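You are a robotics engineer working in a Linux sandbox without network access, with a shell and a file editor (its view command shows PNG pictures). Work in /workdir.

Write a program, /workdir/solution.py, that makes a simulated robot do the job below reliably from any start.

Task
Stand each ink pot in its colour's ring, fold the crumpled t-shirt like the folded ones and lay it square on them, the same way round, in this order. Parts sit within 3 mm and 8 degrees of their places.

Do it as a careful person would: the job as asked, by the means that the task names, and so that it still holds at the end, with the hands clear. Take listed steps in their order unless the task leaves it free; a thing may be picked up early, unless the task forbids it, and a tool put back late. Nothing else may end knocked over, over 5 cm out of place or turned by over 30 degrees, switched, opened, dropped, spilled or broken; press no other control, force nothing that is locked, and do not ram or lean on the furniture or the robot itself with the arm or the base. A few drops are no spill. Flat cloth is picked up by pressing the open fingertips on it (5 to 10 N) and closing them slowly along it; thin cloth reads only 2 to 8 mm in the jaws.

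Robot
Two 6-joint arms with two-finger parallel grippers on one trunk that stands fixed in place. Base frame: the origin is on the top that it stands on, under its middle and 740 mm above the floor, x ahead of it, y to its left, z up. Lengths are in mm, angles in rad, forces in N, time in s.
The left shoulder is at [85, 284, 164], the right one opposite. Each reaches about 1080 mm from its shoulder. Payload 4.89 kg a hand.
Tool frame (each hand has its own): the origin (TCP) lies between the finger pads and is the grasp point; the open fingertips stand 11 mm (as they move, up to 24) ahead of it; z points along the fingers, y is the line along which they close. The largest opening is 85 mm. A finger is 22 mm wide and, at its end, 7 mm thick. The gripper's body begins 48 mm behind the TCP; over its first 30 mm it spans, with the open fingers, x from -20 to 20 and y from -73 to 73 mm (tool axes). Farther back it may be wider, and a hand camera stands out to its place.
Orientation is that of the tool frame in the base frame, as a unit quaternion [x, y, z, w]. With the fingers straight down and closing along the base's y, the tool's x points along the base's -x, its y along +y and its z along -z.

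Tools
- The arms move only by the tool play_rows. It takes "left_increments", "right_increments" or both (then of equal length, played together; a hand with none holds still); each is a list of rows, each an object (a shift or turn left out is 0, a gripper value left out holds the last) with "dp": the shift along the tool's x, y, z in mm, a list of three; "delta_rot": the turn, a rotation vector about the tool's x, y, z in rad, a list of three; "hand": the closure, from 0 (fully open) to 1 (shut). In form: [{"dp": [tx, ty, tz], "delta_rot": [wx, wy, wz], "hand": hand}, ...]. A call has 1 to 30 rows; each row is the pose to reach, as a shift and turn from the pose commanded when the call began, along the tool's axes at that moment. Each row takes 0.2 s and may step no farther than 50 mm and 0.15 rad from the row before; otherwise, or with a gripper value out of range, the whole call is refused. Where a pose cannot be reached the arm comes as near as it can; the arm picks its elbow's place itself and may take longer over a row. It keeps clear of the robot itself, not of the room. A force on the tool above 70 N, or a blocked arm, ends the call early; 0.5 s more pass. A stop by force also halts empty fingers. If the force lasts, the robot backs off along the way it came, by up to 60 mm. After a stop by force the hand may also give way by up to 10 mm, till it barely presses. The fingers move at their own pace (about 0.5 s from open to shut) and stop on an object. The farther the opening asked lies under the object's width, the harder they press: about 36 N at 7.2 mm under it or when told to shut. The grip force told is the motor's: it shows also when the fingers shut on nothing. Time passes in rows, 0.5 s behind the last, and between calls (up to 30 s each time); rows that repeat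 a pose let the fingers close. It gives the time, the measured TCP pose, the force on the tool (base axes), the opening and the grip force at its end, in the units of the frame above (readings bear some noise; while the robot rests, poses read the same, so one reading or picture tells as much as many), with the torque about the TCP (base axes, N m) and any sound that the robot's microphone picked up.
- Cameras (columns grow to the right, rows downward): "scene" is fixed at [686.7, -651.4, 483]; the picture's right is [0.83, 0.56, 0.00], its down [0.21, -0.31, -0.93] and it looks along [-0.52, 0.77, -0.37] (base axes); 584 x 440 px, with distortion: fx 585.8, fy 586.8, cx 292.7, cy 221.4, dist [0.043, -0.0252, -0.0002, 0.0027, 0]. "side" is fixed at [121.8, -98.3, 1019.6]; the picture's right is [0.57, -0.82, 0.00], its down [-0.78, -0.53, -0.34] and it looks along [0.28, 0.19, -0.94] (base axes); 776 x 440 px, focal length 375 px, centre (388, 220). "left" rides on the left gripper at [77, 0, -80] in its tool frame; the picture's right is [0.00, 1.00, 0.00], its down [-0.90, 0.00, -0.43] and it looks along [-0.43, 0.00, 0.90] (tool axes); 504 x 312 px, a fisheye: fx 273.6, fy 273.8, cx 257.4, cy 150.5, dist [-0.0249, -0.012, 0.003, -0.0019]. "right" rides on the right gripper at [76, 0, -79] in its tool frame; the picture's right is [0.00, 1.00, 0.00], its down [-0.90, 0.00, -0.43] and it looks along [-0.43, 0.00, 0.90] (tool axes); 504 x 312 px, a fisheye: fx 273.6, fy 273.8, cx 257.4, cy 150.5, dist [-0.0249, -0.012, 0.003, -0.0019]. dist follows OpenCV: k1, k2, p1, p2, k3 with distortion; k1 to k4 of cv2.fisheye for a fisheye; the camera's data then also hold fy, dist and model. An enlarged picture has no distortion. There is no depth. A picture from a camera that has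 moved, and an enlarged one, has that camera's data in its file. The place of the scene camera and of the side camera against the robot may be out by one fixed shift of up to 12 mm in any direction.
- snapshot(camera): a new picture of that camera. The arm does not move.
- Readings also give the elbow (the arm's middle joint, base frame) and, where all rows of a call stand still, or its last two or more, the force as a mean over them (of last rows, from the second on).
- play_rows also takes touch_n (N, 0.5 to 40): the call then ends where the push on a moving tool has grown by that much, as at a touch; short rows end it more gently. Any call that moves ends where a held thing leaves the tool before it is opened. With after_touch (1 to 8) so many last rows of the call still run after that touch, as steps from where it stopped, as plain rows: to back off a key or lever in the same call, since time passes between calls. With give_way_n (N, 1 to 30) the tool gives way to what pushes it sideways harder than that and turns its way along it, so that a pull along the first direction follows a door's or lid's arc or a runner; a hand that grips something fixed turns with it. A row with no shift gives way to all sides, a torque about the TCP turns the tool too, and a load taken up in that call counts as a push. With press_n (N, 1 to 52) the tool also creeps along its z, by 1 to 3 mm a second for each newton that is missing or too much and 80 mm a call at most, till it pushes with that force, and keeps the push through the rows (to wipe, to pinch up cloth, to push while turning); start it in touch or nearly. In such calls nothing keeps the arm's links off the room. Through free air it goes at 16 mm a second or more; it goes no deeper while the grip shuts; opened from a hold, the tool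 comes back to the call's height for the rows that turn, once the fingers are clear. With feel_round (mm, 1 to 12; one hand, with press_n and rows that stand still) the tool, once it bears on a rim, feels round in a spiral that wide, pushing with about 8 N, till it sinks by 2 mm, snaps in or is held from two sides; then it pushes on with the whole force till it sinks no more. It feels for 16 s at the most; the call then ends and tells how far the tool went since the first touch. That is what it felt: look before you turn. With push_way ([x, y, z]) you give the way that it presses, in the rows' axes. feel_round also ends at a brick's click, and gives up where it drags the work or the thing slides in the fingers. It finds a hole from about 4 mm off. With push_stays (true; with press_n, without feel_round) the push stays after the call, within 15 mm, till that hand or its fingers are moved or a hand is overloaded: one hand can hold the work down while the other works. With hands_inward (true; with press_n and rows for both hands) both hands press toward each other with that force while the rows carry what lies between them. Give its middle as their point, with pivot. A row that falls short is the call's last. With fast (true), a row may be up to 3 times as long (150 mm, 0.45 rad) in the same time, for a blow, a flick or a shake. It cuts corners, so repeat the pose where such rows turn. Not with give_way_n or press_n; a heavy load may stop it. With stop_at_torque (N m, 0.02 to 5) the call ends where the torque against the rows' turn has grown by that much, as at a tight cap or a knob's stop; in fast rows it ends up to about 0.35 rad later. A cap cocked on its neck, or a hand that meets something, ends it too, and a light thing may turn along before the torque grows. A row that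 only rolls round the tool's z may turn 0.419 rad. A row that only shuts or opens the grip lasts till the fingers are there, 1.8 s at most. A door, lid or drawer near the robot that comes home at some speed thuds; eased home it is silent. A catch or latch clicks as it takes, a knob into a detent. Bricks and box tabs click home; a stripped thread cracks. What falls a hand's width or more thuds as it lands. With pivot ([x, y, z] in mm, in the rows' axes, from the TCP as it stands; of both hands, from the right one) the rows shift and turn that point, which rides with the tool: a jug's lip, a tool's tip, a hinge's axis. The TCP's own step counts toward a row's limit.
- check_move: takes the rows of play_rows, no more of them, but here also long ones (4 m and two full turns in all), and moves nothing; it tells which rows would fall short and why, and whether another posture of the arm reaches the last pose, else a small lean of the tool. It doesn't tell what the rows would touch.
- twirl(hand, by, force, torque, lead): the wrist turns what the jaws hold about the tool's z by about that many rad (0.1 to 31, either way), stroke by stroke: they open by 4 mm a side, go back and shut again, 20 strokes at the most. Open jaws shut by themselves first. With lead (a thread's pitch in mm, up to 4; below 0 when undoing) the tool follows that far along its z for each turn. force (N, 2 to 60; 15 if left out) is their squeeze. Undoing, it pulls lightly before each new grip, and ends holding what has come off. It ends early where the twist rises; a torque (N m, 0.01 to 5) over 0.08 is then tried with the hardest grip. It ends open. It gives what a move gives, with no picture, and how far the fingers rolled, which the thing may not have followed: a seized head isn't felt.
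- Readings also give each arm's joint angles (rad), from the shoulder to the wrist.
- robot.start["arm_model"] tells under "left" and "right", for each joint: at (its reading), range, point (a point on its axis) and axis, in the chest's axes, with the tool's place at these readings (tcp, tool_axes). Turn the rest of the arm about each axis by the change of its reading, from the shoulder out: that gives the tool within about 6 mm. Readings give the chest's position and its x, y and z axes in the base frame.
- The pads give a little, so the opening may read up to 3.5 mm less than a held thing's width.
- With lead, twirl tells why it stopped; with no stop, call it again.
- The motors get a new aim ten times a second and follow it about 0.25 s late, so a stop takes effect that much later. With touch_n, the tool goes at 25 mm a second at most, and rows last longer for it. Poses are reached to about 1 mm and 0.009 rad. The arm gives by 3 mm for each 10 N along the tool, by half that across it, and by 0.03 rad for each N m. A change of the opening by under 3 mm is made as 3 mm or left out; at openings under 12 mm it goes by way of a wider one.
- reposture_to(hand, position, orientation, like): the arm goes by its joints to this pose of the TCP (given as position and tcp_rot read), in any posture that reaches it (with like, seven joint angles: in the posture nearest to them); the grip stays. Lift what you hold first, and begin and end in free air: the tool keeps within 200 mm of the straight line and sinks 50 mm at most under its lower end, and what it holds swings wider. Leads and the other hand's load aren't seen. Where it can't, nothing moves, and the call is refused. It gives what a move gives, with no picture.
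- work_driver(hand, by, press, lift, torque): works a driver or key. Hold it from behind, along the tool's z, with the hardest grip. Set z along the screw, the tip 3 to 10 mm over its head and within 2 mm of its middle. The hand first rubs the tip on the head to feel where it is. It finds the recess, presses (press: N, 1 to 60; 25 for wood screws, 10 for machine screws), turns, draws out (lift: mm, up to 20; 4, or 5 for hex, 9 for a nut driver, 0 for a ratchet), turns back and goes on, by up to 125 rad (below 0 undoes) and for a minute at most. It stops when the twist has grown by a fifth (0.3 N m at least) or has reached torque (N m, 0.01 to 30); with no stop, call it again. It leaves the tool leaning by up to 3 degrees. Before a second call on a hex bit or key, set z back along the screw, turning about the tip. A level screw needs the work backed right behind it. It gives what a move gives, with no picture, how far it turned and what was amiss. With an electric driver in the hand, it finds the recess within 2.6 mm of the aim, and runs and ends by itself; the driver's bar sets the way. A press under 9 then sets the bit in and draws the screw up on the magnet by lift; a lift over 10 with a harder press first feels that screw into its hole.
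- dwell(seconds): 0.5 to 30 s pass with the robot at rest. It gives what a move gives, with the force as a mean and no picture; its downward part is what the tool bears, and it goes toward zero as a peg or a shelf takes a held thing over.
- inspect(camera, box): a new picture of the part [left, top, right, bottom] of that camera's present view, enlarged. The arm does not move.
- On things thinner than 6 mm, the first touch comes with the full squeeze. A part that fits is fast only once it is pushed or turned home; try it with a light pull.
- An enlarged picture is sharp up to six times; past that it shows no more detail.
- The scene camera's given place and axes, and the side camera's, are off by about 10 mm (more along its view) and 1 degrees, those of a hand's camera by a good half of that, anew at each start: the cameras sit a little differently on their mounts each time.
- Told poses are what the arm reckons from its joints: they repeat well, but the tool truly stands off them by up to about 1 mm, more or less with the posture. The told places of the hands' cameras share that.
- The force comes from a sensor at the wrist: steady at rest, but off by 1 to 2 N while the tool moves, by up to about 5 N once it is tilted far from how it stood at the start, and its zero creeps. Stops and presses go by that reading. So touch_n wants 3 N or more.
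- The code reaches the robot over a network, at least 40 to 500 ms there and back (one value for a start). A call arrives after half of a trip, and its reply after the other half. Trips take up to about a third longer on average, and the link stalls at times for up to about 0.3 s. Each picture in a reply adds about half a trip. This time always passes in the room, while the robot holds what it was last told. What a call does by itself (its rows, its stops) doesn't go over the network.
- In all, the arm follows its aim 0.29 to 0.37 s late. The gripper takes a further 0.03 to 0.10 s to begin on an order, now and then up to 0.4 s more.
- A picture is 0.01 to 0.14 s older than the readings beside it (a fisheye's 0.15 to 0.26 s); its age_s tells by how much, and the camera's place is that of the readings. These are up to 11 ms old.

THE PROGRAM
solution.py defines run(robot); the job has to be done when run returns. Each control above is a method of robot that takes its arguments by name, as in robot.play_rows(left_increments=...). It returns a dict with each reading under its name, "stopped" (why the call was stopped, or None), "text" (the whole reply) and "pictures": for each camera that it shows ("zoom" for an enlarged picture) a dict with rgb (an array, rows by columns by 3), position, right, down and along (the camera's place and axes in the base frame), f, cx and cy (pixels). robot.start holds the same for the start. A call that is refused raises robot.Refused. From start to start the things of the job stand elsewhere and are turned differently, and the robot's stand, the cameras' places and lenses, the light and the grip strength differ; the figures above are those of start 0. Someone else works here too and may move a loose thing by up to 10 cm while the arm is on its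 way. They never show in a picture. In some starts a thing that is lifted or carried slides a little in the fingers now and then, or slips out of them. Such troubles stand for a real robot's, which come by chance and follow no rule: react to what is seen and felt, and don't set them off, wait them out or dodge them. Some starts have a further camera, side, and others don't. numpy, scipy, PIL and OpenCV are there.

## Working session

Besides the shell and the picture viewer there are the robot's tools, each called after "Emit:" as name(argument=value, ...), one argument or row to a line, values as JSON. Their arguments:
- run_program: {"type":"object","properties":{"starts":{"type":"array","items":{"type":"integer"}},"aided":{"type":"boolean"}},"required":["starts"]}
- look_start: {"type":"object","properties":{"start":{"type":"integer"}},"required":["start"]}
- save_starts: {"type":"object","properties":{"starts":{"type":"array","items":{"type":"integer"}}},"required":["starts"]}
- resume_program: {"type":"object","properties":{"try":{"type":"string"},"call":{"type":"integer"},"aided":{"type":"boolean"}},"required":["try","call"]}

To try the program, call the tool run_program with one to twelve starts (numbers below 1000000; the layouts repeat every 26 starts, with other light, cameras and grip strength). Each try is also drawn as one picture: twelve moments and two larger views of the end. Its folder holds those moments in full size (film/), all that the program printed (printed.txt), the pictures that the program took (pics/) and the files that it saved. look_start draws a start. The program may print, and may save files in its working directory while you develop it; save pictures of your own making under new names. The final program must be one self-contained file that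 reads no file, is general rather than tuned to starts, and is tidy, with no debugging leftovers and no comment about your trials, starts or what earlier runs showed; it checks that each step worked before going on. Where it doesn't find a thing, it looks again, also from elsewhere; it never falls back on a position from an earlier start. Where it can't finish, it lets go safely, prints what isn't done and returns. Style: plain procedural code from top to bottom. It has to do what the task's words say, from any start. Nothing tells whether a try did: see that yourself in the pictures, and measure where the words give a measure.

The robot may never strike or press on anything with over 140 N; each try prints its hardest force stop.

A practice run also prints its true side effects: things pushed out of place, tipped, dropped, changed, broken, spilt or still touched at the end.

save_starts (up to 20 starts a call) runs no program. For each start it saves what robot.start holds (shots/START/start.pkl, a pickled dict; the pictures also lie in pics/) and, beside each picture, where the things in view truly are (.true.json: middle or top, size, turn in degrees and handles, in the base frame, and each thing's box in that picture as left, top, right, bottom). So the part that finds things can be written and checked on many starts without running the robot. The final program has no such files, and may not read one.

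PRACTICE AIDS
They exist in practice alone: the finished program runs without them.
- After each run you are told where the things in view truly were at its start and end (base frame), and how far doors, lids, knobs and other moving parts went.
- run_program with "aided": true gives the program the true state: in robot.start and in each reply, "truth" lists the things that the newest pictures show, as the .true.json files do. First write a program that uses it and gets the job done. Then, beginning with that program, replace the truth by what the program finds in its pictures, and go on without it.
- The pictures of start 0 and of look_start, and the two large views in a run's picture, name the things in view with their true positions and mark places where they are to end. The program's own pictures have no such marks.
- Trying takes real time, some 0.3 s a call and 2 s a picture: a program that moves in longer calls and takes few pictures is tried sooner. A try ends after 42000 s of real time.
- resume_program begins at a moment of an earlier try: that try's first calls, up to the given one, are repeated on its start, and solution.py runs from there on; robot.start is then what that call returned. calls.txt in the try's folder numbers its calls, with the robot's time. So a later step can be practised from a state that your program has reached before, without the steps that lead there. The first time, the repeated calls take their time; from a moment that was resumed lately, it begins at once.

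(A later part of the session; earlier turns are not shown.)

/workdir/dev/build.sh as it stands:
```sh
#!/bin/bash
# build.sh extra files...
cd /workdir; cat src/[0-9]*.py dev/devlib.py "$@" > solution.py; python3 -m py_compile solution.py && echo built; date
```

```bash
cd /workdir && cat src/75_pile.py src/80_shirt.py src/90_run.py
```

```text
# ---------------------------------------------------------------- the pile; one that only one hand can reach is drawn near and pushed back

PILE_TOP = 42.
DRAW_AT = 45.                        # the pile is drawn along by a press this far inside its leading edge


def look_at_pile(near):
    """The pile's frame and half sides. It and the rack are then kept clear of."""
    tag('pile')  # DEV
    for attempt in range(3):
        patch = look_at_cloth(near, outward('left', near) + 45 * attempt, 165 + 50 * attempt, PILE_TOP - 4, keep_off=[])
        near, half = find_pile(patch)
        if patch['area'] > 0.88 * 4 * half.prod() and patch['plain'] > 0.9:
            STATE['pile'], STATE['blocks'] = near, [(STATE['rack'], RACK_HALF, POT_TOP + SEAT), (near, half, PILE_TOP)]
            return near, half
    raise GiveUp('the pile is not to be seen clearly')


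def facing(pile, spot):
    """The pile's frame, turned by quarter turns till u points most nearly to this spot."""
    return frame(pile, pile[2] + 90 * np.round(wrap(heading(spot[:2] - pile[:2]) - pile[2]) / 90))


def berth_of(pile, half):
    """Where both hands can lay the shirt on the pile: at its own place, or straight on from there toward the robot, short of the rack."""
    lane = facing(pile, FOOT[far_hand(pile)])
    for u in np.arange(0, 800, 5) if far_reach(pile) > 1150 else ():
        if far_reach(place(lane, u, 0)) < 1040 or outside(place(lane, u + half[1], 0), STATE['rack'], RACK_HALF) < 95:
            return frame(place(lane, u, 0), pile[2])
    return pile


def stroke(start, end):
    """Frames along the first of as many equal strokes as it takes to get from one frame to the other."""
    return np.linspace(start, start + (end - start) / np.ceil(distance(start, end) / 340), 6)


def sliding(frames, u, z, turns, pitches):
    """A hand, and its poses with the fingertips at (u, 0, z) in each of these frames, leaning along u as little as the arm allows."""
    hand, options = other_hand(far_hand(frames[0])), []
    STATE['blocks'] = STATE['blocks'][:1]
    for turn in turns:
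        for flip, sign in ((0, 1), (180, -1)):
            for pitch in pitches:
                poses = [tip_pose(place(F, u, 0, z), down(F[2] + turn + flip, sign * pitch)) for F in frames]
                room = room_alone(hand, *zip(*poses, raised(poses[0], 70), raised(poses[-1], 70))).min()
                options.append((crowding(room) + abs(turn) / 5 + 2 * abs(pitch - pitches[0]), room, poses))
    cost, room, poses = min(options, key=lambda option: option[0])
    log('sliding', hand, cost, room, [np.r_[p, 57 * R[:, 2], 57 * R[2, 0]] for p, R in (poses[0], poses[-1])])  # DEV
    if room < TIGHT:
        raise GiveUp('the pile is out of reach')
    return hand, poses


def fetch_pile(pile, half, berth):
    """Press the shut fingertips on the pile, ahead of its middle so that it trails straight, and draw it to its berth."""
    for _ in range(5):
        tag('fetch')  # DEV
        away = heading(pile[:2] - berth[:2])
        frames = stroke(frame(pile, away), frame(berth, away))
        hand, poses = sliding(frames, DRAW_AT - half[1], PILE_TOP, (0, 15, -15, 30, -30), (35, 42, 48, 54))
        travel_alone(hand, raised(poses[0], 50), opening=0)
        if move({hand: [raised(poses[0], -14)]}, 14, touch_n=5):
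            press = {'press_n': 8, 'push_way': (-pose(hand)[1][2]).tolist()}
            play({hand: [pose(hand)] * 10}, **press)
            p, R = pose(hand)
            move({hand: [(p - at(8 * direction(away), 0), R), (p + poses[-1][0] - poses[0][0], R)]}, [3, 12], **press)
            pile = frame(pile[:2] + (pose(hand)[0] - p)[:2], pile[2])
        move({hand: [raised(pose(hand), 70)]})
        pile, half = look_at_pile(pile)
        log('FETCHED', pile, 'for', berth); dev_piles()  # DEV
        if local(frame(berth, away), pile)[0] < 30:
            return pile, half
    raise GiveUp('the pile could not be drawn within reach of both hands')


def see_stack(near):
    """The frame of the pile with the shirt on it, to within quarter turns."""
    pile, half = find_pile(look_at_cloth(near, near[2], 190, PILE_TOP + 4, keep_off=[]))
    if half[0] > 160:
        raise GiveUp('the pile is not to be seen clearly, and may not be back in its place')
    return pile


def push_pile_back(pile, half, home):
    """Push the pile back to its place with both fingertips against the foot of its near side."""
    for _ in range(5):
        tag('return')  # DEV
        if distance(pile, home) < 25:
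            return
        start = facing(pile, home)
        frames = stroke(start, frame(home, start[2] + wrap(4 * (home[2] - start[2])) / 4))
        hand, poses = sliding(np.vstack([frame(place(start, -25, 0), start[2]), frames]), -half[1] - 12, 2, (0,), (35, 28, 42, 48))
        poses = [(p + 13 * R[:, 2], R) for p, R in poses]                     # open fingers are shorter than shut ones
        travel_alone(hand, raised(poses[0], 80), opening=OPENING)
        if not move({hand: poses[:1]}, 14, touch_n=5):
            move({hand: poses[1:]}, [7] + [14] * 5)
            pile = frame(pile[:2] + (pose(hand)[0] - poses[1][0])[:2], frames[-1, 2])
        p, R = pose(hand)
        back = p - at(20 * direction(frames[-1, 2]), 0)
        move({hand: [(back + 3 * UP, R), (back + 90 * UP, R)]}, 25)
        pile = see_stack(pile)
        log('RETURNED', pile, 'for', home); dev_piles()  # DEV
    if distance(pile, home) > 45:
        raise GiveUp('the pile could not be pushed back to its place')


# ---------------------------------------------------------------- handling the shirt


def holds_cloth(hand):
    return width(hand) > 0.8


def approach(tracks, patch, opening, folded=False):
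    """Bring the hands over where the tracks begin. Returns hand -> poses along the tracks, or None if the cloth no longer lies as
    `patch` says."""
    cost, plan = plan_grips(tracks, folded=folded)
    if plan is None or cost > AWKWARD:
        plan = plan_grips(tracks, limit=cost, folded=folded, widely=True)[1] or plan
    log('plan', cost, plan and {h: [np.r_[p, 57 * R[:2, 2]].round().astype(int).tolist() for p, R in (v[0], v[-1])] for h, v in plan.items()})  # DEV
    plan and log('   askew', {h: wrap(2 * (heading(v[0][1][:, 1]) - t[0][3])) / 2 for (h, v), t in zip(plan.items(), tracks)}, 'room', room_of(plan))  # DEV
    plan and why_room(rows_through(plan, {hand: poses[0] for hand, poses in plan.items()}))  # DEV
    if plan is None or room_of(plan) < TIGHT:
        raise GiveUp('the arms have no room to work the t-shirt where it lies')
    busy = list(plan)[:len(tracks)]
    if travel({hand: raised(poses[0], 50 * (hand in busy)) for hand, poses in plan.items()}, 100, dict.fromkeys(HANDS, opening)):
        return None
    # After a fresh look that this check asked for, the look counts.
    STATE['looked again'] = not STATE['looked again'] and has_moved(min(busy), patch, plan[min(busy)][0][0])
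    return None if STATE['looked again'] else {hand: plan[hand] for hand in busy}


def pinch(tracks, patch, opening, thickness=0.8, folded=False):
    """Pinch the cloth's edge where the tracks begin. A hand that gets less than `thickness` tries again, deeper.
    Returns hand -> poses along the tracks, or None if the cloth is not held."""
    plan = approach(tracks, patch, opening, folded)
    if plan is None:
        return None
    grips = {hand: poses[0] for hand, poses in plan.items()}
    if dev_skip('cloth'): raise GiveUp('DEV STOP')  # DEV
    for deeper in (0., 1.5):
        play({hand: [raised(grip, z - deeper) for z in (25, 10, 5, 0, 1.5)] for hand, grip in grips.items()}, {hand: [None] * 4 + [0] for hand in grips})
        grips = {hand: grip for hand, grip in grips.items() if width(hand) <= (0.8 if deeper else thickness)}
        if not grips:
            return plan
        move({hand: [raised(grip, 3), raised(grip, 30)] for hand, grip in grips.items()}, openings=dict.fromkeys(grips, opening + 8))
    let_go(opening)
    return None


def follow(plan, part, step=45., **options):
    """Carry the cloth along part of a plan. Returns whether the hands got there and still hold it."""
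    why = move({hand: poses[part] for hand, poses in plan.items()}, step, **options)
    return not why and all(holds_cloth(hand) for hand in plan)


def hang_and_lower(plan, tracks, step, end=None):
    """Follow a plan with a halt before the cloth is lowered: it must hang still when it touches down."""
    heights = np.array(tracks[0])[:, 2]
    lowering = np.flatnonzero(heights > heights.max() - 35)[-1] + 1
    if not follow(plan, slice(1, lowering), step):
        return False
    STATE['reading'] = STATE['robot'].dwell(seconds=2.5)
    STATE['ncall'] += 1  # DEV
    return follow(plan, slice(lowering, end), step)


def let_go(opening=38.):
    jaws(HANDS, opening)
    move({hand: [raised(pose(hand), 35)] for hand in HANDS})


def set_down():
    """After a mishap: lower whatever is still held onto the table, and let go of it."""
    for hand in filter(holds_cloth, HANDS):
        move({hand: [(at(pose(hand)[0], min(pose(hand)[0][2], 110)), pose(hand)[1])]}, 40)
    let_go()


def swing_down(patch, pinches, F):
    """Take the heap by its sleeves, and swing it down face down with the hem in the open."""
    plan = pinch(sleeve_tracks(pinches, F), patch, 48)
    if plan is None:
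        return False
    swing = len(SWING) - 1
    done = follow(plan, slice(1, -swing))
    dev_scene('hang')  # DEV
    done = done and follow(plan, slice(-swing, None), 149, fast=True)
    let_go(45) if done else set_down()
    return done


def pass_sleeve(patch, pinches):
    """Draw the nearer sleeve to where the far hand can take it."""
    k = int(far_reach(pinches[1]) < far_reach(pinches[0]))
    plan = pinch(passing_tracks(pinches[k], 1 - 2 * k, passing_place(pinches[k])), patch, 48)
    if plan is not None:
        let_go(45) if follow(plan, slice(1, None), 25) else set_down()


def lay_flat(patch, F, flat):
    tracks = hem_tracks(hem_corners(patch, F), flat)
    plan = pinch(tracks, patch, 34)
    if plan is None:
        return False
    done = hang_and_lower(plan, tracks, 45)
    let_go(40) if done else set_down()
    return done


def pay_out(plan, opening):
    """Open the jaws and go on to the plan's end, so that the edge that stood between them is laid flat; then lift them."""
    jaws(HANDS, opening)
    move({hand: [poses[-1], raised(poses[-1], 35)] for hand, poses in plan.items()}, [18, 48])


def look_at_shirt(F, u):
    return look_at_cloth(place(F, u, 0), F[2], 255)


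def lies_flat(patch, F, hem):
    """Whether the shirt shows its whole length, and its whole width below the sleeves."""
    q = local(F, patch['points'])
    edges = np.array([extent(q, 1, u) for u in hem + np.arange(40, 221, 30)])
    log('   flat? hem', hem, 'edges', edges.T, 'printed', print_area(patch))  # DEV
    return abs(hem + LENGTH) < 25 and abs(abs(edges) - BODY).max() < 22


def spread_shirt(heap, pile, half):
    """Turn the heap into a shirt that lies flat on its face. Returns its patch and its frame."""
    for attempt in range(6):
        tag('heap')  # DEV
        patch = look_at_cloth(heap, outward('left', heap) + 45 * attempt, 255 if attempt else 190, 8.)
        heap, pinches = patch['points'].mean(0), find_sleeves(patch['outline'])
        if pinches is None:
            continue
        log('sleeves', pinches, [far_reach(pinch) for pinch in pinches]); dev_keep(patch=patch, pinches=pinches)  # DEV
        if min(map(far_reach, pinches)) > 1000:
            pass_sleeve(patch, pinches)
            continue
        if dev_skip('swing'): raise GiveUp('DEV STOP')  # DEV
        where, flat = choose_places(pinches, pile, half, PILE_TOP)
        dev_keep(swung=where, flat=flat, pile=pile, half=half)  # DEV
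        if not swing_down(patch, pinches, where):
            continue
        for _ in range(5):
            tag('flat' if where is flat else 'swung')  # DEV
            patch = look_at_shirt(where, 0)
            heap = patch['points'].mean(0)
            if where is flat:
                F, hem = shirt_frame(patch, flat)
                if print_area(patch) > 300:
                    break
                if lies_flat(patch, F, hem):
                    return patch, F
            if lay_flat(patch, where, flat):
                where = flat
    raise GiveUp('the t-shirt could not be spread out')


def fold_side(patch, F, side, line):
    """Fold one side in at `line` from the middle. Returns the new patch and frame."""
    tag('side')  # DEV
    for allowed in (20, 20, 24, 28, 40):
        holds = side_holds(patch, F, side, line)
        if plan_grips(side_tracks(F, side, holds, line))[0] > AWKWARD:
            holds = [max(holds, key=lambda hold: hold[1])]                     # one hand folds the sleeve in, and then the hem
        slack = slack_at(patch, F, side, holds[0][1]) * (len(holds) == 1)
        log('holds', holds, 'slack', slack)  # DEV
        plan = pinch(side_tracks(F, side, holds, line, slack), patch, 34)
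        if plan is not None:
            pay_out(plan, 30) if follow(plan, slice(1, -1), 30) else set_down()
        patch = look_at_shirt(F, -LENGTH / 2)
        F, _ = shirt_frame(patch, F)
        if (side * local(F, patch['points'])[:, 1]).max() < line + allowed:
            return patch, F
    raise GiveUp('a side of the t-shirt could not be folded in')


def shift_strip(patch, F, pile, half):
    """Slide the shirt with its sides folded in to where there is room for the last fold, if it lacks that. Returns its patch and frame."""
    tag('shift')  # DEV
    goal = strip_place(F, hem_holds(patch, F)[0], pile, half, PILE_TOP)
    if goal is None:
        return patch, F
    plan = approach(shifting_tracks(F, goal), patch, 0)
    if plan is not None:
        move({hand: [raised(poses[0], 12), *poses] for hand, poses in plan.items()}, [40, 6, 12, 14, 14])
        move({hand: [raised(pose(hand), 45)] for hand in plan})
        F = goal
    patch = look_at_shirt(F, -LENGTH / 2)
    return patch, shirt_frame(patch, F)[0]


def fold_in_half(patch, F, length):
    """Fold the hem up, so that this length is left. Returns the new patch."""
    tag('half')  # DEV
    for _ in range(4):
        F, _ = shirt_frame(patch, F)
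        dev_keep(F=F, patch=patch)  # DEV
        holds, opening = hem_holds(patch, F)
        plan = pinch(half_tracks(F, holds, length), patch, opening)
        done = plan is not None and follow(plan, slice(1, -1), 40)
        pay_out(plan, 26) if done else set_down()
        patch = look_at_cloth(place(F, -length / 2, 0), F[2], 170, 12.) if done else look_at_shirt(F, -LENGTH / 2)
        log('packet', local(F, patch['points']).min(0), local(F, patch['points']).max(0))  # DEV
        if np.ptp(local(F, patch['points'])[:, 0]) < length + 40:
            return patch, F
    raise GiveUp('the t-shirt could not be folded in half')


def lay_on_pile(patch, F, pile, half):
    tag('packet')  # DEV
    for _ in range(4):
        q = local(F, patch['points'])
        middle = extent(q, 1, q[:, 0].min() + 40, 20).mean()
        creases = [place(F, edge_at(q, 0, 0, middle + side * np.arange(HOLD - 25, HOLD + 6, 5)), middle + side * HOLD) for side in (1, -1)]
        dev_keep(F=F, patch=patch, creases=creases)  # DEV
        tracks = packet_tracks(frame_between(*creases), pile, half, PILE_TOP)
        plan = pinch(tracks, patch, 48, 6, folded=True)
        if plan is not None:
            if hang_and_lower(plan, tracks, 30, -1):
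                return pay_out(plan, 34)
            raise GiveUp('the folded t-shirt was lost on its way to the pile')
        patch = look_at_cloth(patch['points'].mean(0), F[2], 230, 12.)
    raise GiveUp('the folded t-shirt could not be picked up')


def fold_shirt(heap, pile):
    home, half = look_at_pile(pile)
    pile, berth = home, berth_of(home, half)
    log('home', home, 2 * half, 'berth', berth); dev_piles()  # DEV
    if len(STATE['calibrated']) == 1 and far_reach(heap) < 1000:
        match_camera(other_hand(STATE['calibrated'][0]), heap)
    patch, F = spread_shirt(heap, berth, half)
    try:
        if berth is not home:
            home, half = look_at_pile(home)
            pile, half = fetch_pile(home, half, berth_of(home, half))
        for side in (1, -1):
            patch, F = fold_side(patch, F, side, half[1])
        pile, half = look_at_pile(pile)
        patch, F = shift_strip(patch, F, pile, half)
        patch, F = fold_in_half(patch, F, 2 * half[0] + 4)
        lay_on_pile(patch, F, pile, half)
        tag('end')  # DEV
        q = local(pile, look_at_cloth(pile, pile[2], 175, PILE_TOP + 14, keep_off=[])['points'])
        log('end', q.min(0), q.max(0), half); dev_end(pile)  # DEV
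        if (abs(q) - half).max() > 29:
            raise GiveUp('the folded t-shirt does not lie square on the pile')
    finally:
        if far_reach(home) > 1150:
            put_all_down()
            push_pile_back(STATE['pile'], half, home)


# ---------------------------------------------------------------- the job

def put_all_down():
    """Lower whatever the hands still hold till it bears, let go of it, and lift them clear."""
    holding = [hand for hand in HANDS if holds_cloth(hand) and STATE['reading'][hand + '_finger_force'] > 5]
    for hand in holding:
        p, R = pose(hand)
        move({hand: [(at(p, min(p[2], 110)), R), (at(p, GRIP_HEIGHT - 6), R)]}, touch_n=5)
    jaws(HANDS, 60)
    move({hand: [(at(pose(hand)[0], max(pose(hand)[0][2], LOOK_HEIGHT)), pose(hand)[1])] for hand in HANDS})


def run(robot):
    STATE.update({'robot': robot, 'reading': robot.start, 'walls': [(np.array([-1., 0.]), 235.)], 'blocks': [], 'edges': [],
                  'mount': {hand: np.zeros(6) for hand in HANDS}, 'gains': {}, 'looked again': False})
    note_truth(robot.start)  # DEV
    left_to_do = ['stand the ink pots in their rings', 'fold the t-shirt and lay it on the pile']
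    try:
        pictures, rack, heap, pile = survey()
        patch = cloth_patch(pictures, heap, 10.)
        stand_pots(pictures, rack, np.vstack([patch['outline'][::8], patch['points'][::150]]) if patch else np.zeros((0, 2)))
        left_to_do.pop(0)
        if dev_skip('shirt'): return  # DEV
        fold_shirt(heap, pile)
        print('Done: the ink pots stand in their rings, and the t-shirt lies folded on the pile.')
    except (GiveUp, robot.Refused, ValueError, IndexError) as reason:      # the last two: a picture held nothing to measure
        log('GAVE UP', str(reason))  # DEV
        print(f'Stopped: {reason}. Not done: {"; ".join(left_to_do)}.')
        put_all_down()
```

```bash
cd /workdir && dev/build.sh && export OMP_NUM_THREADS=1 && (time python3 dev/fake.py 2) 2>&1 | tail -8; tail -30 /tmp/fake_start2/log.txt | cut -c1-220; cat dev/devlib.py | head -150
```

```text
built
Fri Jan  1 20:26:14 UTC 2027
   slid to [521. -56. -40.]
   LOW 2 call 187 7 return
Done: the ink pots stand in their rings, and the t-shirt lies folded on the pile.
2 pile [363. 629.] time 380.3 stage 6 cpu 93

real	1m33.115s
user	1m32.285s
sys	0m0.851s
  #185 t=341.8 real=92 rows=1  l:[748, 363, 281] e=0 F=[0.0, 0.0, 0.0]  w=60.00000000000001 r:[428, -729, 260] e=0 F=[0.0, 0.0, 0.0]  w=60.00000000000001  
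sliding left 63.9 17.9 [[614.8, 296.8, 28.4, 18.6, 19.3, -50.3, 26.8], [816.9, 506.2, 28.4, 18.6, 19.3, -50.3, 26.8]]
   travel room 37.1
  #186 t=344.9 real=92 rows=12  l:[619, 301, 97] e=0 F=[0.0, 0.0, 0.0]  w=85.0 r:[428, -729, 260] e=0 F=[0.0, 0.0, 0.0]  w=60.00000000000001  
  #187 t=346.8 real=92 rows=6 {'touch_n': 5} l:[619, 301, 17] e=0 F=[0.0, 0.0, 0.0] [0.0, 0.0, 0.0] w=85.0  
  #188 t=352.3 real=92 rows=24  l:[821, 511, 17] e=0 F=[0.0, 0.0, 0.0]  w=85.0  
  #189 t=354.0 real=92 rows=5  l:[807, 496, 107] e=0 F=[0.0, 0.0, 0.0]  w=85.0  
   travel room 54.6
  #190 t=360.5 real=92 rows=29  l:[860, 596, 276] e=0 F=[0.0, 0.0, 0.0]  w=85.0 r:[428, -729, 260] e=0 F=[0.0, 0.0, 0.0]  w=60.00000000000001  
  #191 t=362.4 real=92 rows=6  l:[861, 623, 309] e=0 F=[0.0, 0.0, 0.0]  w=85.0 r:[428, -729, 260] e=0 F=[0.0, 0.0, 0.0]  w=60.00000000000001  
  pic my/056_return call 192
look left 8.3 [403.4, 100.0]
 TRUTH {'centre': [760, 542, 21], 'top_z': 67.0, 'own_corners': [[762, 501, 2], [786, 494, 2], [850, 576, 1], [701, 419, 2]], 'lies_open': 0.3, 'neck': [712, 530, 1]}
pile [904.9, 598.6, 136.0] [223.0, 185.9] scoops [9.4, 0.0] votes x10 11.7
RETURNED [904.9, 598.6, 136.0] for [1081.6, 780.4, 136.0]
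   piles (t) []
sliding left 0.0 52.9 [[805.8, 496.0, 28.0, 22.7, 23.5, -46.7, -32.7], [999.9, 695.8, 28.0, 22.7, 23.5, -46.7, -32.7]]
   travel room 53.6
  #193 t=365.9 real=92 rows=14  l:[811, 501, 97] e=0 F=[0.0, 0.0, 0.0]  w=85.0 r:[428, -729, 260] e=0 F=[0.0, 0.0, 0.0]  w=60.00000000000001  
  #194 t=367.8 real=92 rows=6 {'touch_n': 5} l:[811, 501, 17] e=0 F=[0.0, 0.0, 0.0] [0.0, 0.0, 0.0] w=85.0  
  #195 t=373.3 real=92 rows=24  l:[1005, 701, 17] e=0 F=[0.0, 0.0, 0.0]  w=85.0  
  #196 t=375.0 real=92 rows=5  l:[991, 687, 107] e=0 F=[0.0, 0.0, 0.0]  w=85.0  
   travel room 51.7
  #197 t=380.3 real=92 rows=23  l:[950, 711, 275] e=0 F=[0.0, 0.0, 0.0]  w=85.0 r:[428, -729, 260] e=0 F=[0.0, 0.0, 0.0]  w=60.00000000000001  
  pic my/057_return call 198
look left 29.9 [408.1, 100.0]
 TRUTH {'centre': [760, 542, 21], 'top_z': 67.0, 'own_corners': [[762, 501, 2], [786, 494, 2], [850, 576, 1], [701, 419, 2]], 'lies_open': 0.3, 'neck': [712, 530, 1]}
pile [1092.5, 789.7, 136.1] [222.9, 187.8] scoops [8.3, 0.2] votes x10 10.1
RETURNED [1092.5, 789.7, 136.1] for [1081.6, 780.4, 136.0]
   piles (t) []

import os, time, pickle, json, threading
START = int(os.getcwd().split('start')[-1].split('_')[0]) if 'start' in os.getcwd() else 0
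T0 = time.time()
def fmt(x):
    if isinstance(x, dict): return {k: fmt(v) for k, v in x.items()}
    if isinstance(x, (list, tuple)): return [fmt(v) for v in x]
    return np.round(np.asarray(x, float), 1).tolist() if isinstance(x, (np.ndarray, np.floating, float)) else x
def log(*a):
    with open('log.txt', 'a') as f: print(*[fmt(x) for x in a], file=f)
def _bark():
    log('WATCHDOG'); os._exit(3)
_dog = threading.Timer(float(os.environ.get('DOG', 9000)), _bark); _dog.daemon = True; _dog.start()
def log_call(paths, first, options):
    r = STATE['reading']; STATE['ncall'] = STATE.get('ncall', 0) + 1
    err = {h: np.linalg.norm(pose(h)[0]-paths[h][:first+30][-1][0]) for h in paths}
    log(f"  #{STATE['ncall']} t={r['time_s']} real={time.time()-T0:.0f} rows={len(next(iter(paths.values())))}", options or '',
        *[f"{h[0]}:{np.round(pose(h)[0]).astype(int).tolist()} e={err[h]:.0f} F={np.round(r[h+'_force'],1).tolist()} {r.get(h+'_torque') if options else ''} w={width(h)}" for h in paths], (r['stopped'] or '')[:80], r.get('sound') or '')
    if max(err.values()) > 10 and not options.get('press_n') and not options.get('touch_n'):
        log('  TEXT', r['text'][:200].replace('\n', ' | '), '...', r['text'][-400:].replace('\n', ' | '))
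        pickle.dump((paths, {k: v for k, v in r.items() if k != 'pictures'}), open(f"short{STATE['ncall']}.pkl", 'wb'))
def note_truth(r):
    for t in r.get('truth') or []: STATE.setdefault('truth', {})[t['name']] = t
def note_picture(p, reply):
    STATE['ncall'] = STATE.get('ncall', 0) + 1; note_truth(reply)
    os.makedirs('my', exist_ok=True); STATE['nkeep'] = STATE.get('nkeep', 0) + 1
    n = f"my/{STATE['nkeep']:03d}_{STATE.get('tag', 'pic')}"
    cv2.imwrite(n + '.png', p['rgb'][:, :, ::-1])
    pickle.dump((p, {k: v for k, v in STATE['reading'].items() if k not in ('pictures', 'arm_model')}, dict(STATE.get('truth', {}))), open(n + '.pkl', 'wb'))
    log('  pic', n, 'call', STATE['ncall'])
def tag(t): STATE['tag'] = t
def true_shirt(tag=''):
    t = STATE.get('truth', {}).get('crumpled cream t-shirt')
    if t: log(tag, 'TRUTH', {k: np.round(v).astype(int).tolist() if isinstance(v, list) else v for k, v in t.items() if k not in ('name', 'box', 'corners')})
def true_at(name):
    t = STATE.get('truth', {}).get(name)
    return None if t is None else np.array(t['centre'])
def dev_scene(t='mid', cam='scene'):
    r = STATE['robot'].snapshot(camera=cam); note_truth(r); STATE['ncall'] += 1
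    os.makedirs('my', exist_ok=True); STATE['nkeep'] = STATE.get('nkeep', 0) + 1
    cv2.imwrite(f"my/{STATE['nkeep']:03d}_{t}.png", r['pictures'][cam]['rgb'][:, :, ::-1])
RACK_AT = {0:(377,-175,0),1:(285,-36,45),2:(532,211,45),3:(327,-325,0),5:(327,-225,0),9:(214,-107,45),11:(532,211,45),12:(567,246,45),14:(567,246,45),15:(532,211,45),16:(567,246,45),21:(532,211,45),22:(277,-175,0),23:(377,-275,0),24:(327,-225,0),25:(327,-225,0)}
def table_frame(s=None):
    x, y, a = RACK_AT.get((START if s is None else s) % 26, RACK_AT[0])
    return frame(place(frame((x, y), -a), -377, 175), -a)
def true_room(s=None):
    T = table_frame(s); U, V = direction(T[2]), direction(T[2] + 90)
    STATE['walls'] = [(np.array([-1., 0]), 235.), (-U, -U @ place(T, -235, 0)[:2]), (V, V @ place(T, 0, 825)[:2])]
    return T
def variant():
    for f in ([] if 'V' in os.environ else sorted(os.listdir('/workdir/queue'))):
        try: os.rename('/workdir/queue/' + f, 'variant_' + f)
        except OSError: continue
        log('VARIANT', f, time.strftime('%H:%M:%S')); return f
    return os.environ.get('V', 'A')
def dev_pot(p):
    P = [np.array(t['centre']) for n, t in STATE.get('truth', {}).items() if n.endswith(' ink pot')]
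    return None if p is None or not P else min((q[:2] - p for q in P), key=np.linalg.norm)
def dev_outline(p, patch, z):
    if patch is None: return
    im = p['rgb'][:, :, ::-1].copy(); im[p['clear'] == 0] //= 2
    for x, y in project(p, np.c_[patch['outline'], np.full(len(patch['outline']), z)])[::2]: cv2.circle(im, (int(round(x)), int(round(y))), 0, (255, 0, 255))
    cv2.imwrite(f"my/{STATE['nkeep']:03d}_{STATE.get('tag')}_o.jpg", im)
def dev_keep(**kw):
    K = STATE.setdefault('kept', {}); K.update(kw)
    pickle.dump((dict(K), {k: v for k, v in STATE.items() if k in ('walls', 'blocks', 'edges', 'mount', 'rack', 'ncall', 'nkeep')}), open(f"keep{STATE['ncall']}.pkl", 'wb')); log('KEPT at call', STATE['ncall'])
def why_room(paths):
    B = {}
    for h in HANDS:
        p, R = zip(*paths.get(h, [pose(h)])); balls, room = arm_balls(h, p, R); B[h] = balls; m = balls[:, 2:]; k = balls[:, 2:FINGER_BALLS]
        parts = dict(joint=room, table=(k[..., 2] - k[..., 3]).min(1) + 12, self=gap_between(balls[:, WRIST_BALLS:], balls[:, :9]), trunk=gap_between(m, TRUNK_BALLS))
        parts.update({f'wall{j}': ((lambda g: g if n[0] > -.3 else np.minimum(g - 25, np.hypot(np.maximum(g - 72, 0), np.maximum(abs(m[..., 2] - 222) - 25, 0))))(l - m[..., :2] @ n) - m[..., 3]).min(1) + 6 for j, (n, l) in enumerate(STATE['walls'])})
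        parts.update({f'block{j}': (np.hypot(outside(k, F, half), np.maximum(k[..., 2] - top, 0)) - k[..., 3]).min(1) + 12 for j, (F, half, top) in enumerate(STATE['blocks'])})
        low = {k: (int(v.min()), int(v.argmin()), p[v.argmin()].round().tolist()) for k, v in parts.items() if v.min() < 20}
        low and log('      why', h, len(p), low)
    g = gap_between(B['left'], B['right']); g.min() < 20 and log('      why arms', g.min(), int(g.argmin()))
DEVOPT = dict(skip=set(), offsets={})
def dev_skip(what): return what in DEVOPT['skip']
def dev_offset(k): return np.array(DEVOPT['offsets'].pop(k, (0., 0.)))
def dev_end(pile):
    if not DEVOPT.get('end'): return
    best = None
    for yaw in pile[2] + np.array([-90, 90, -60, -120, 180]):
        R = down(yaw, 38); p = at(pile, 55) - 270 * (R @ [-0.43, 0, 0.9]) - R @ [77., 0, -80]
        if room_alone('left', p, R)[0] > 20:
            try: travel_alone('left', (p, R), opening=OPENING)
            except GiveUp: return
            tag('endside'); take('left', [110, 50, 400, 260]); return
def dev_topple(hands, colours, pots, heap):
    done = []
    for k in DEVOPT.get('topple', ()):
        if pots[k] is None: continue
        STATE['blocks'] = [(STATE['rack'], RACK_HALF, RACK_TOP)] + [(frame(p, 0), 12., 54.) for n, p in pots.items() if n != k and p is not None]
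        grip = pick_pot(k, hands, colours, pots, heap)
        if grip:
            pitch = np.degrees(np.arcsin(pose(grip[0])[1][2, 0]))
            pots[k] = put_pot_down(grip[0], neighbours_of(k, pots, heap), pitch - 55 if pitch > -5 else pitch + 55); leave_pot(grip[0]); done.append(k)
    pots.update(dict.fromkeys(done)); done and log('TOPPLED', done)
def dev_piles():
    T = table_frame(); t = [t for t in (STATE['reading'].get('truth') or []) if t['name'].startswith('folded')]
    log('   piles (t)', [(local(T, x['centre']), x['centre'][2], x['yaw'] - T[2]) for x in t])
```

Emit:
run_program(
  starts=[365,366,375,376,378,380,386,379],
  aided=true,
)

```text
start 365: the program ran to its end; ended at 429 s after 159 calls; force stops 0; side effects: none; picture: runs/051_start365/film.png
truly, at the start (base frame, mm): red ink pot middle [381.0, 58.0, 25.0], turned 75.0 degrees; orange ink pot middle [442.0, -134.0, 25.0], turned -171.0 degrees; green ink pot middle [552.0, 36.0, 25.0], turned 86.0 degrees; teal ink pot middle [452.0, 34.0, 25.0], turned 47.0 degrees; black ink pot middle [499.0, -10.0, 25.0], turned 166.0 degrees; crumpled cream t-shirt middle [588.0, 244.0, 21.0], its own corners (two of the hem, then the upper outer ends) [[618.0, 215.0, 3.0], [639.0, 226.0, 2.0], [631.0, 330.0, 1.0], [629.0, 113.0, 2.0]], the middle of its top edge [561.0, 202.0, 1.0], 29% lying open; ink pot rack middle [284.0, -37.0, 10.0], turned 45.0 degrees; folded cream t-shirt middle [832.0, 532.0, 31.0], turned 46.0 degrees; folded cream t-shirt middle [822.0, 537.0, 10.0], turned 44.0 degrees
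truly, at the end (base frame, mm): red ink pot middle [361.0, -113.0, 30.0], turned 121.0 degrees; orange ink pot middle [321.0, -74.0, 30.0], turned -135.0 degrees; green ink pot middle [283.0, -35.0, 30.0], turned 142.0 degrees; teal ink pot middle [246.0, 2.0, 30.0], turned 92.0 degrees; black ink pot middle [207.0, 41.0, 30.0], turned -138.0 degrees; crumpled cream t-shirt middle [839.0, 517.0, 58.0], its own corners (two of the hem, then the upper outer ends) [[753.0, 536.0, 47.0], [787.0, 599.0, 51.0], [847.0, 564.0, 53.0], [806.0, 494.0, 61.0]], the middle of its top edge [756.0, 603.0, 43.0], 28% lying open; folded cream t-shirt middle [827.0, 525.0, 31.0], turned 48.0 degrees; folded cream t-shirt middle [814.0, 530.0, 10.0], turned 46.0 degrees
Done: the ink pots stand in their rings, and the t-shirt lies folded on the pile.

start 366: the program ran to its end; ended at 564 s after 192 calls; force stops 0; side effects: none; picture: runs/051_start366/film.png
truly, at the start (base frame, mm): red ink pot middle [513.0, 487.0, 25.0], turned -143.0 degrees; orange ink pot middle [636.0, 421.0, 25.0], turned -142.0 degrees; green ink pot middle [739.0, 296.0, 25.0], turned -90.0 degrees; teal ink pot middle [631.0, 298.0, 25.0], turned 145.0 degrees; black ink pot middle [663.0, 354.0, 25.0], turned -59.0 degrees; crumpled cream t-shirt middle [760.0, 542.0, 21.0], its own corners (two of the hem, then the upper outer ends) [[762.0, 501.0, 2.0], [786.0, 494.0, 2.0], [850.0, 576.0, 1.0], [701.0, 419.0, 2.0]], the middle of its top edge [712.0, 530.0, 1.0], 28% lying open; ink pot rack middle [532.0, 211.0, 10.0], turned 45.0 degrees
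truly, at the end (base frame, mm): red ink pot middle [608.0, 136.0, 30.0], turned -159.0 degrees; orange ink pot middle [571.0, 174.0, 30.0], turned 153.0 degrees; green ink pot middle [533.0, 212.0, 30.0], turned -95.0 degrees; teal ink pot middle [495.0, 250.0, 30.0], turned 79.0 degrees; black ink pot middle [456.0, 289.0, 30.0], turned -64.0 degrees; crumpled cream t-shirt middle [1085.0, 771.0, 56.0], its own corners (two of the hem, then the upper outer ends) [[998.0, 780.0, 52.0], [1104.0, 880.0, 30.0], [1128.0, 839.0, 52.0], [1042.0, 744.0, 56.0]], the middle of its top edge [1005.0, 860.0, 43.0], 31% lying open; folded cream t-shirt middle [1070.0, 776.0, 31.0], turned 46.0 degrees; folded cream t-shirt middle [1051.0, 778.0, 10.0], turned 47.0 degrees
Done: the ink pots stand in their rings, and the t-shirt lies folded on the pile.

start 375: the program ran to its end; ended at 556 s after 203 calls; force stops 0; side effects: none; picture: runs/051_start375/film.png
truly, at the start (base frame, mm): red ink pot middle [658.0, 338.0, 25.0], turned -33.0 degrees; orange ink pot middle [374.0, 478.0, 25.0], turned -104.0 degrees; green ink pot middle [606.0, 285.0, 25.0], turned 46.0 degrees; teal ink pot middle [747.0, 254.0, 25.0], turned 88.0 degrees; black ink pot middle [546.0, 357.0, 25.0], turned -8.0 degrees; crumpled cream t-shirt middle [741.0, 590.0, 21.0], its own corners (two of the hem, then the upper outer ends) [[764.0, 555.0, 3.0], [787.0, 560.0, 2.0], [804.0, 663.0, 1.0], [749.0, 454.0, 2.0]], the middle of its top edge [706.0, 557.0, 1.0], 29% lying open; ink pot rack middle [532.0, 211.0, 10.0], turned 45.0 degrees
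truly, at the end (base frame, mm): red ink pot middle [608.0, 137.0, 30.0], turned -38.0 degrees; orange ink pot middle [570.0, 175.0, 30.0], turned -119.0 degrees; green ink pot middle [532.0, 213.0, 30.0], turned 40.0 degrees; teal ink pot middle [494.0, 252.0, 30.0], turned 86.0 degrees; black ink pot middle [455.0, 290.0, 30.0], turned -13.0 degrees; crumpled cream t-shirt middle [1086.0, 769.0, 57.0], its own corners (two of the hem, then the upper outer ends) [[1014.0, 797.0, 60.0], [1087.0, 897.0, 34.0], [1123.0, 823.0, 53.0], [1054.0, 747.0, 51.0]], the middle of its top edge [1013.0, 852.0, 43.0], 29% lying open; folded cream t-shirt middle [1077.0, 771.0, 31.0], turned 46.0 degrees; folded cream t-shirt middle [1065.0, 776.0, 10.0], turned 45.0 degrees
Done: the ink pots stand in their rings, and the t-shirt lies folded on the pile.

start 376: the program ran to its end; ended at 426 s after 163 calls; force stops 0; side effects: none; picture: runs/051_start376/film.png
truly, at the start (base frame, mm): red ink pot middle [418.0, 394.0, 25.0], turned 148.0 degrees; orange ink pot middle [626.0, 574.0, 25.0], turned 37.0 degrees; green ink pot middle [646.0, 372.0, 25.0], turned -124.0 degrees; teal ink pot middle [667.0, 282.0, 25.0], turned -82.0 degrees; black ink pot middle [796.0, 324.0, 25.0], turned 96.0 degrees; crumpled cream t-shirt middle [821.0, 580.0, 21.0], its own corners (two of the hem, then the upper outer ends) [[836.0, 541.0, 2.0], [860.0, 542.0, 2.0], [896.0, 640.0, 1.0], [803.0, 444.0, 2.0]], the middle of its top edge [779.0, 554.0, 1.0], 28% lying open; ink pot rack middle [567.0, 246.0, 10.0], turned 45.0 degrees
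truly, at the end (base frame, mm): red ink pot middle [642.0, 170.0, 30.0], turned -178.0 degrees; orange ink pot middle [603.0, 208.0, 30.0], turned 12.0 degrees; green ink pot middle [565.0, 247.0, 30.0], turned -128.0 degrees; teal ink pot middle [527.0, 285.0, 30.0], turned -87.0 degrees; black ink pot middle [489.0, 324.0, 30.0], turned 91.0 degrees; crumpled cream t-shirt middle [295.0, 109.0, 8.0], its own corners (two of the hem, then the upper outer ends) [[146.0, 218.0, 3.0], [362.0, 299.0, 1.0], [500.0, 88.0, 1.0], [219.0, 15.0, 1.0]], the middle of its top edge [344.0, -72.0, 2.0], 73% lying open; ink pot rack middle [566.0, 247.0, 10.0], turned 45.0 degrees
Stopped: the t-shirt could not be spread out. Not done: fold the t-shirt and lay it on the pile.

start 378: the program ran to its end; ended at 489 s after 179 calls; force stops 0; side effects: none; picture: runs/051_start378/film.png
truly, at the start (base frame, mm): red ink pot middle [829.0, 285.0, 25.0], turned -179.0 degrees; orange ink pot middle [671.0, 278.0, 25.0], turned -146.0 degrees; green ink pot middle [756.0, 231.0, 25.0], turned 29.0 degrees; teal ink pot middle [477.0, 513.0, 25.0], turned -127.0 degrees; black ink pot middle [628.0, 509.0, 25.0], turned 47.0 degrees; crumpled cream t-shirt middle [859.0, 617.0, 21.0], its own corners (two of the hem, then the upper outer ends) [[888.0, 587.0, 2.0], [910.0, 597.0, 2.0], [904.0, 701.0, 1.0], [896.0, 485.0, 2.0]], the middle of its top edge [831.0, 576.0, 1.0], 28% lying open; ink pot rack middle [567.0, 246.0, 10.0], turned 45.0 degrees
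truly, at the end (base frame, mm): red ink pot middle [644.0, 175.0, 30.0], turned 177.0 degrees; orange ink pot middle [606.0, 214.0, 30.0], turned -152.0 degrees; green ink pot middle [568.0, 252.0, 30.0], turned 23.0 degrees; teal ink pot middle [530.0, 290.0, 30.0], turned -152.0 degrees; black ink pot middle [493.0, 328.0, 30.0], turned 34.0 degrees; crumpled cream t-shirt middle [297.0, 111.0, 9.0], its own corners (two of the hem, then the upper outer ends) [[188.0, 167.0, 1.0], [365.0, 315.0, 2.0], [520.0, 78.0, 1.0], [302.0, 33.0, 1.0]], the middle of its top edge [326.0, -69.0, 2.0], 64% lying open; ink pot rack middle [568.0, 251.0, 10.0], turned 45.0 degrees
Stopped: there is no place where both arms can work the t-shirt and bring it to the pile. Not done: fold the t-shirt and lay it on the pile.

start 380: the program ran to its end; ended at 773 s after 253 calls; force stops 0; side effects: stamped tee on the floor; picture: runs/051_start380/film.png
truly, at the start (base frame, mm): red ink pot middle [530.0, 391.0, 25.0], turned -136.0 degrees; orange ink pot middle [658.0, 459.0, 25.0], turned 66.0 degrees; green ink pot middle [712.0, 276.0, 25.0], turned -27.0 degrees; teal ink pot middle [836.0, 324.0, 25.0], turned -120.0 degrees; black ink pot middle [724.0, 412.0, 25.0], turned 71.0 degrees; crumpled cream t-shirt middle [786.0, 598.0, 21.0], its own corners (two of the hem, then the upper outer ends) [[802.0, 560.0, 3.0], [827.0, 561.0, 2.0], [860.0, 660.0, 1.0], [772.0, 462.0, 2.0]], the middle of its top edge [746.0, 571.0, 1.0], 28% lying open; ink pot rack middle [567.0, 246.0, 10.0], turned 45.0 degrees
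truly, at the end (base frame, mm): red ink pot middle [642.0, 172.0, 30.0], turned 170.0 degrees; orange ink pot middle [604.0, 209.0, 30.0], turned 50.0 degrees; green ink pot middle [565.0, 248.0, 30.0], turned -32.0 degrees; teal ink pot middle [527.0, 287.0, 30.0], turned -125.0 degrees; black ink pot middle [489.0, 325.0, 30.0], turned -4.0 degrees; crumpled cream t-shirt middle [536.0, -92.0, -714.0], its own corners (two of the hem, then the upper outer ends) [[461.0, -2.0, -731.0], [560.0, -85.0, -739.0], [541.0, -35.0, -739.0], [507.0, -27.0, -704.0]], the middle of its top edge [441.0, -84.0, -733.0], 18% lying open; ink pot rack middle [565.0, 248.0, 10.0], turned 45.0 degrees
Stopped: the cloth is not to be seen. Not done: fold the t-shirt and lay it on the pile.

start 386: the program ran to its end; ended at 522 s after 182 calls; force stops 0; side effects: none; picture: runs/051_start386/film.png
truly, at the start (base frame, mm): red ink pot middle [289.0, 50.0, 25.0], turned 164.0 degrees; orange ink pot middle [211.0, 23.0, 25.0], turned 107.0 degrees; green ink pot middle [389.0, 7.0, 25.0], turned 22.0 degrees; teal ink pot middle [271.0, -13.0, 25.0], turned 104.0 degrees; black ink pot middle [110.0, -52.0, 25.0], turned -119.0 degrees; crumpled cream t-shirt middle [276.0, 185.0, 21.0], its own corners (two of the hem, then the upper outer ends) [[315.0, 170.0, 2.0], [331.0, 189.0, 2.0], [282.0, 281.0, 1.0], [365.0, 81.0, 2.0]], the middle of its top edge [268.0, 137.0, 1.0], 28% lying open; ink pot rack middle [277.0, -175.0, 10.0], turned 90.0 degrees
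truly, at the end (base frame, mm): red ink pot middle [385.0, -176.0, 30.0], turned 135.0 degrees; orange ink pot middle [331.0, -176.0, 30.0], turned 57.0 degrees; green ink pot middle [276.0, -176.0, 30.0], turned 63.0 degrees; teal ink pot middle [223.0, -176.0, 30.0], turned 44.0 degrees; black ink pot middle [170.0, -175.0, 30.0], turned -140.0 degrees; crumpled cream t-shirt middle [259.0, 610.0, 58.0], its own corners (two of the hem, then the upper outer ends) [[164.0, 557.0, 49.0], [162.0, 690.0, 50.0], [230.0, 685.0, 60.0], [261.0, 567.0, 58.0]], the middle of its top edge [149.0, 591.0, 41.0], 27% lying open; folded cream t-shirt middle [262.0, 615.0, 31.0], turned 91.0 degrees; folded cream t-shirt middle [252.0, 611.0, 10.0], turned 89.0 degrees
Done: the ink pots stand in their rings, and the t-shirt lies folded on the pile.

start 379: the program ran to its end; ended at 616 s after 198 calls; force stops 0; side effects: none; picture: runs/051_start379/film.png
truly, at the start (base frame, mm): red ink pot middle [504.0, 471.0, 25.0], turned -7.0 degrees; orange ink pot middle [604.0, 472.0, 25.0], turned -100.0 degrees; green ink pot middle [657.0, 407.0, 25.0], turned 85.0 degrees; teal ink pot middle [660.0, 270.0, 25.0], turned -87.0 degrees; black ink pot middle [720.0, 369.0, 25.0], turned 139.0 degrees; crumpled cream t-shirt middle [811.0, 475.0, 21.0], its own corners (two of the hem, then the upper outer ends) [[835.0, 441.0, 3.0], [858.0, 447.0, 2.0], [870.0, 551.0, 1.0], [826.0, 339.0, 2.0]], the middle of its top edge [777.0, 440.0, 1.0], 28% lying open; ink pot rack middle [532.0, 211.0, 10.0], turned 45.0 degrees
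truly, at the end (base frame, mm): red ink pot middle [608.0, 137.0, 30.0], turned -20.0 degrees; orange ink pot middle [569.0, 175.0, 30.0], turned -114.0 degrees; green ink pot middle [532.0, 213.0, 30.0], turned 61.0 degrees; teal ink pot middle [492.0, 252.0, 30.0], turned -91.0 degrees; black ink pot middle [455.0, 289.0, 30.0], turned 54.0 degrees; crumpled cream t-shirt middle [1080.0, 763.0, 56.0], its own corners (two of the hem, then the upper outer ends) [[983.0, 791.0, 54.0], [1038.0, 867.0, 52.0], [1086.0, 817.0, 50.0], [1042.0, 713.0, 51.0]], the middle of its top edge [989.0, 829.0, 43.0], 27% lying open; folded cream t-shirt middle [1073.0, 771.0, 31.0], turned 47.0 degrees; folded cream t-shirt middle [1053.0, 773.0, 10.0], turned 47.0 degrees
Done: the ink pots stand in their rings, and the t-shirt lies folded on the pile.
```

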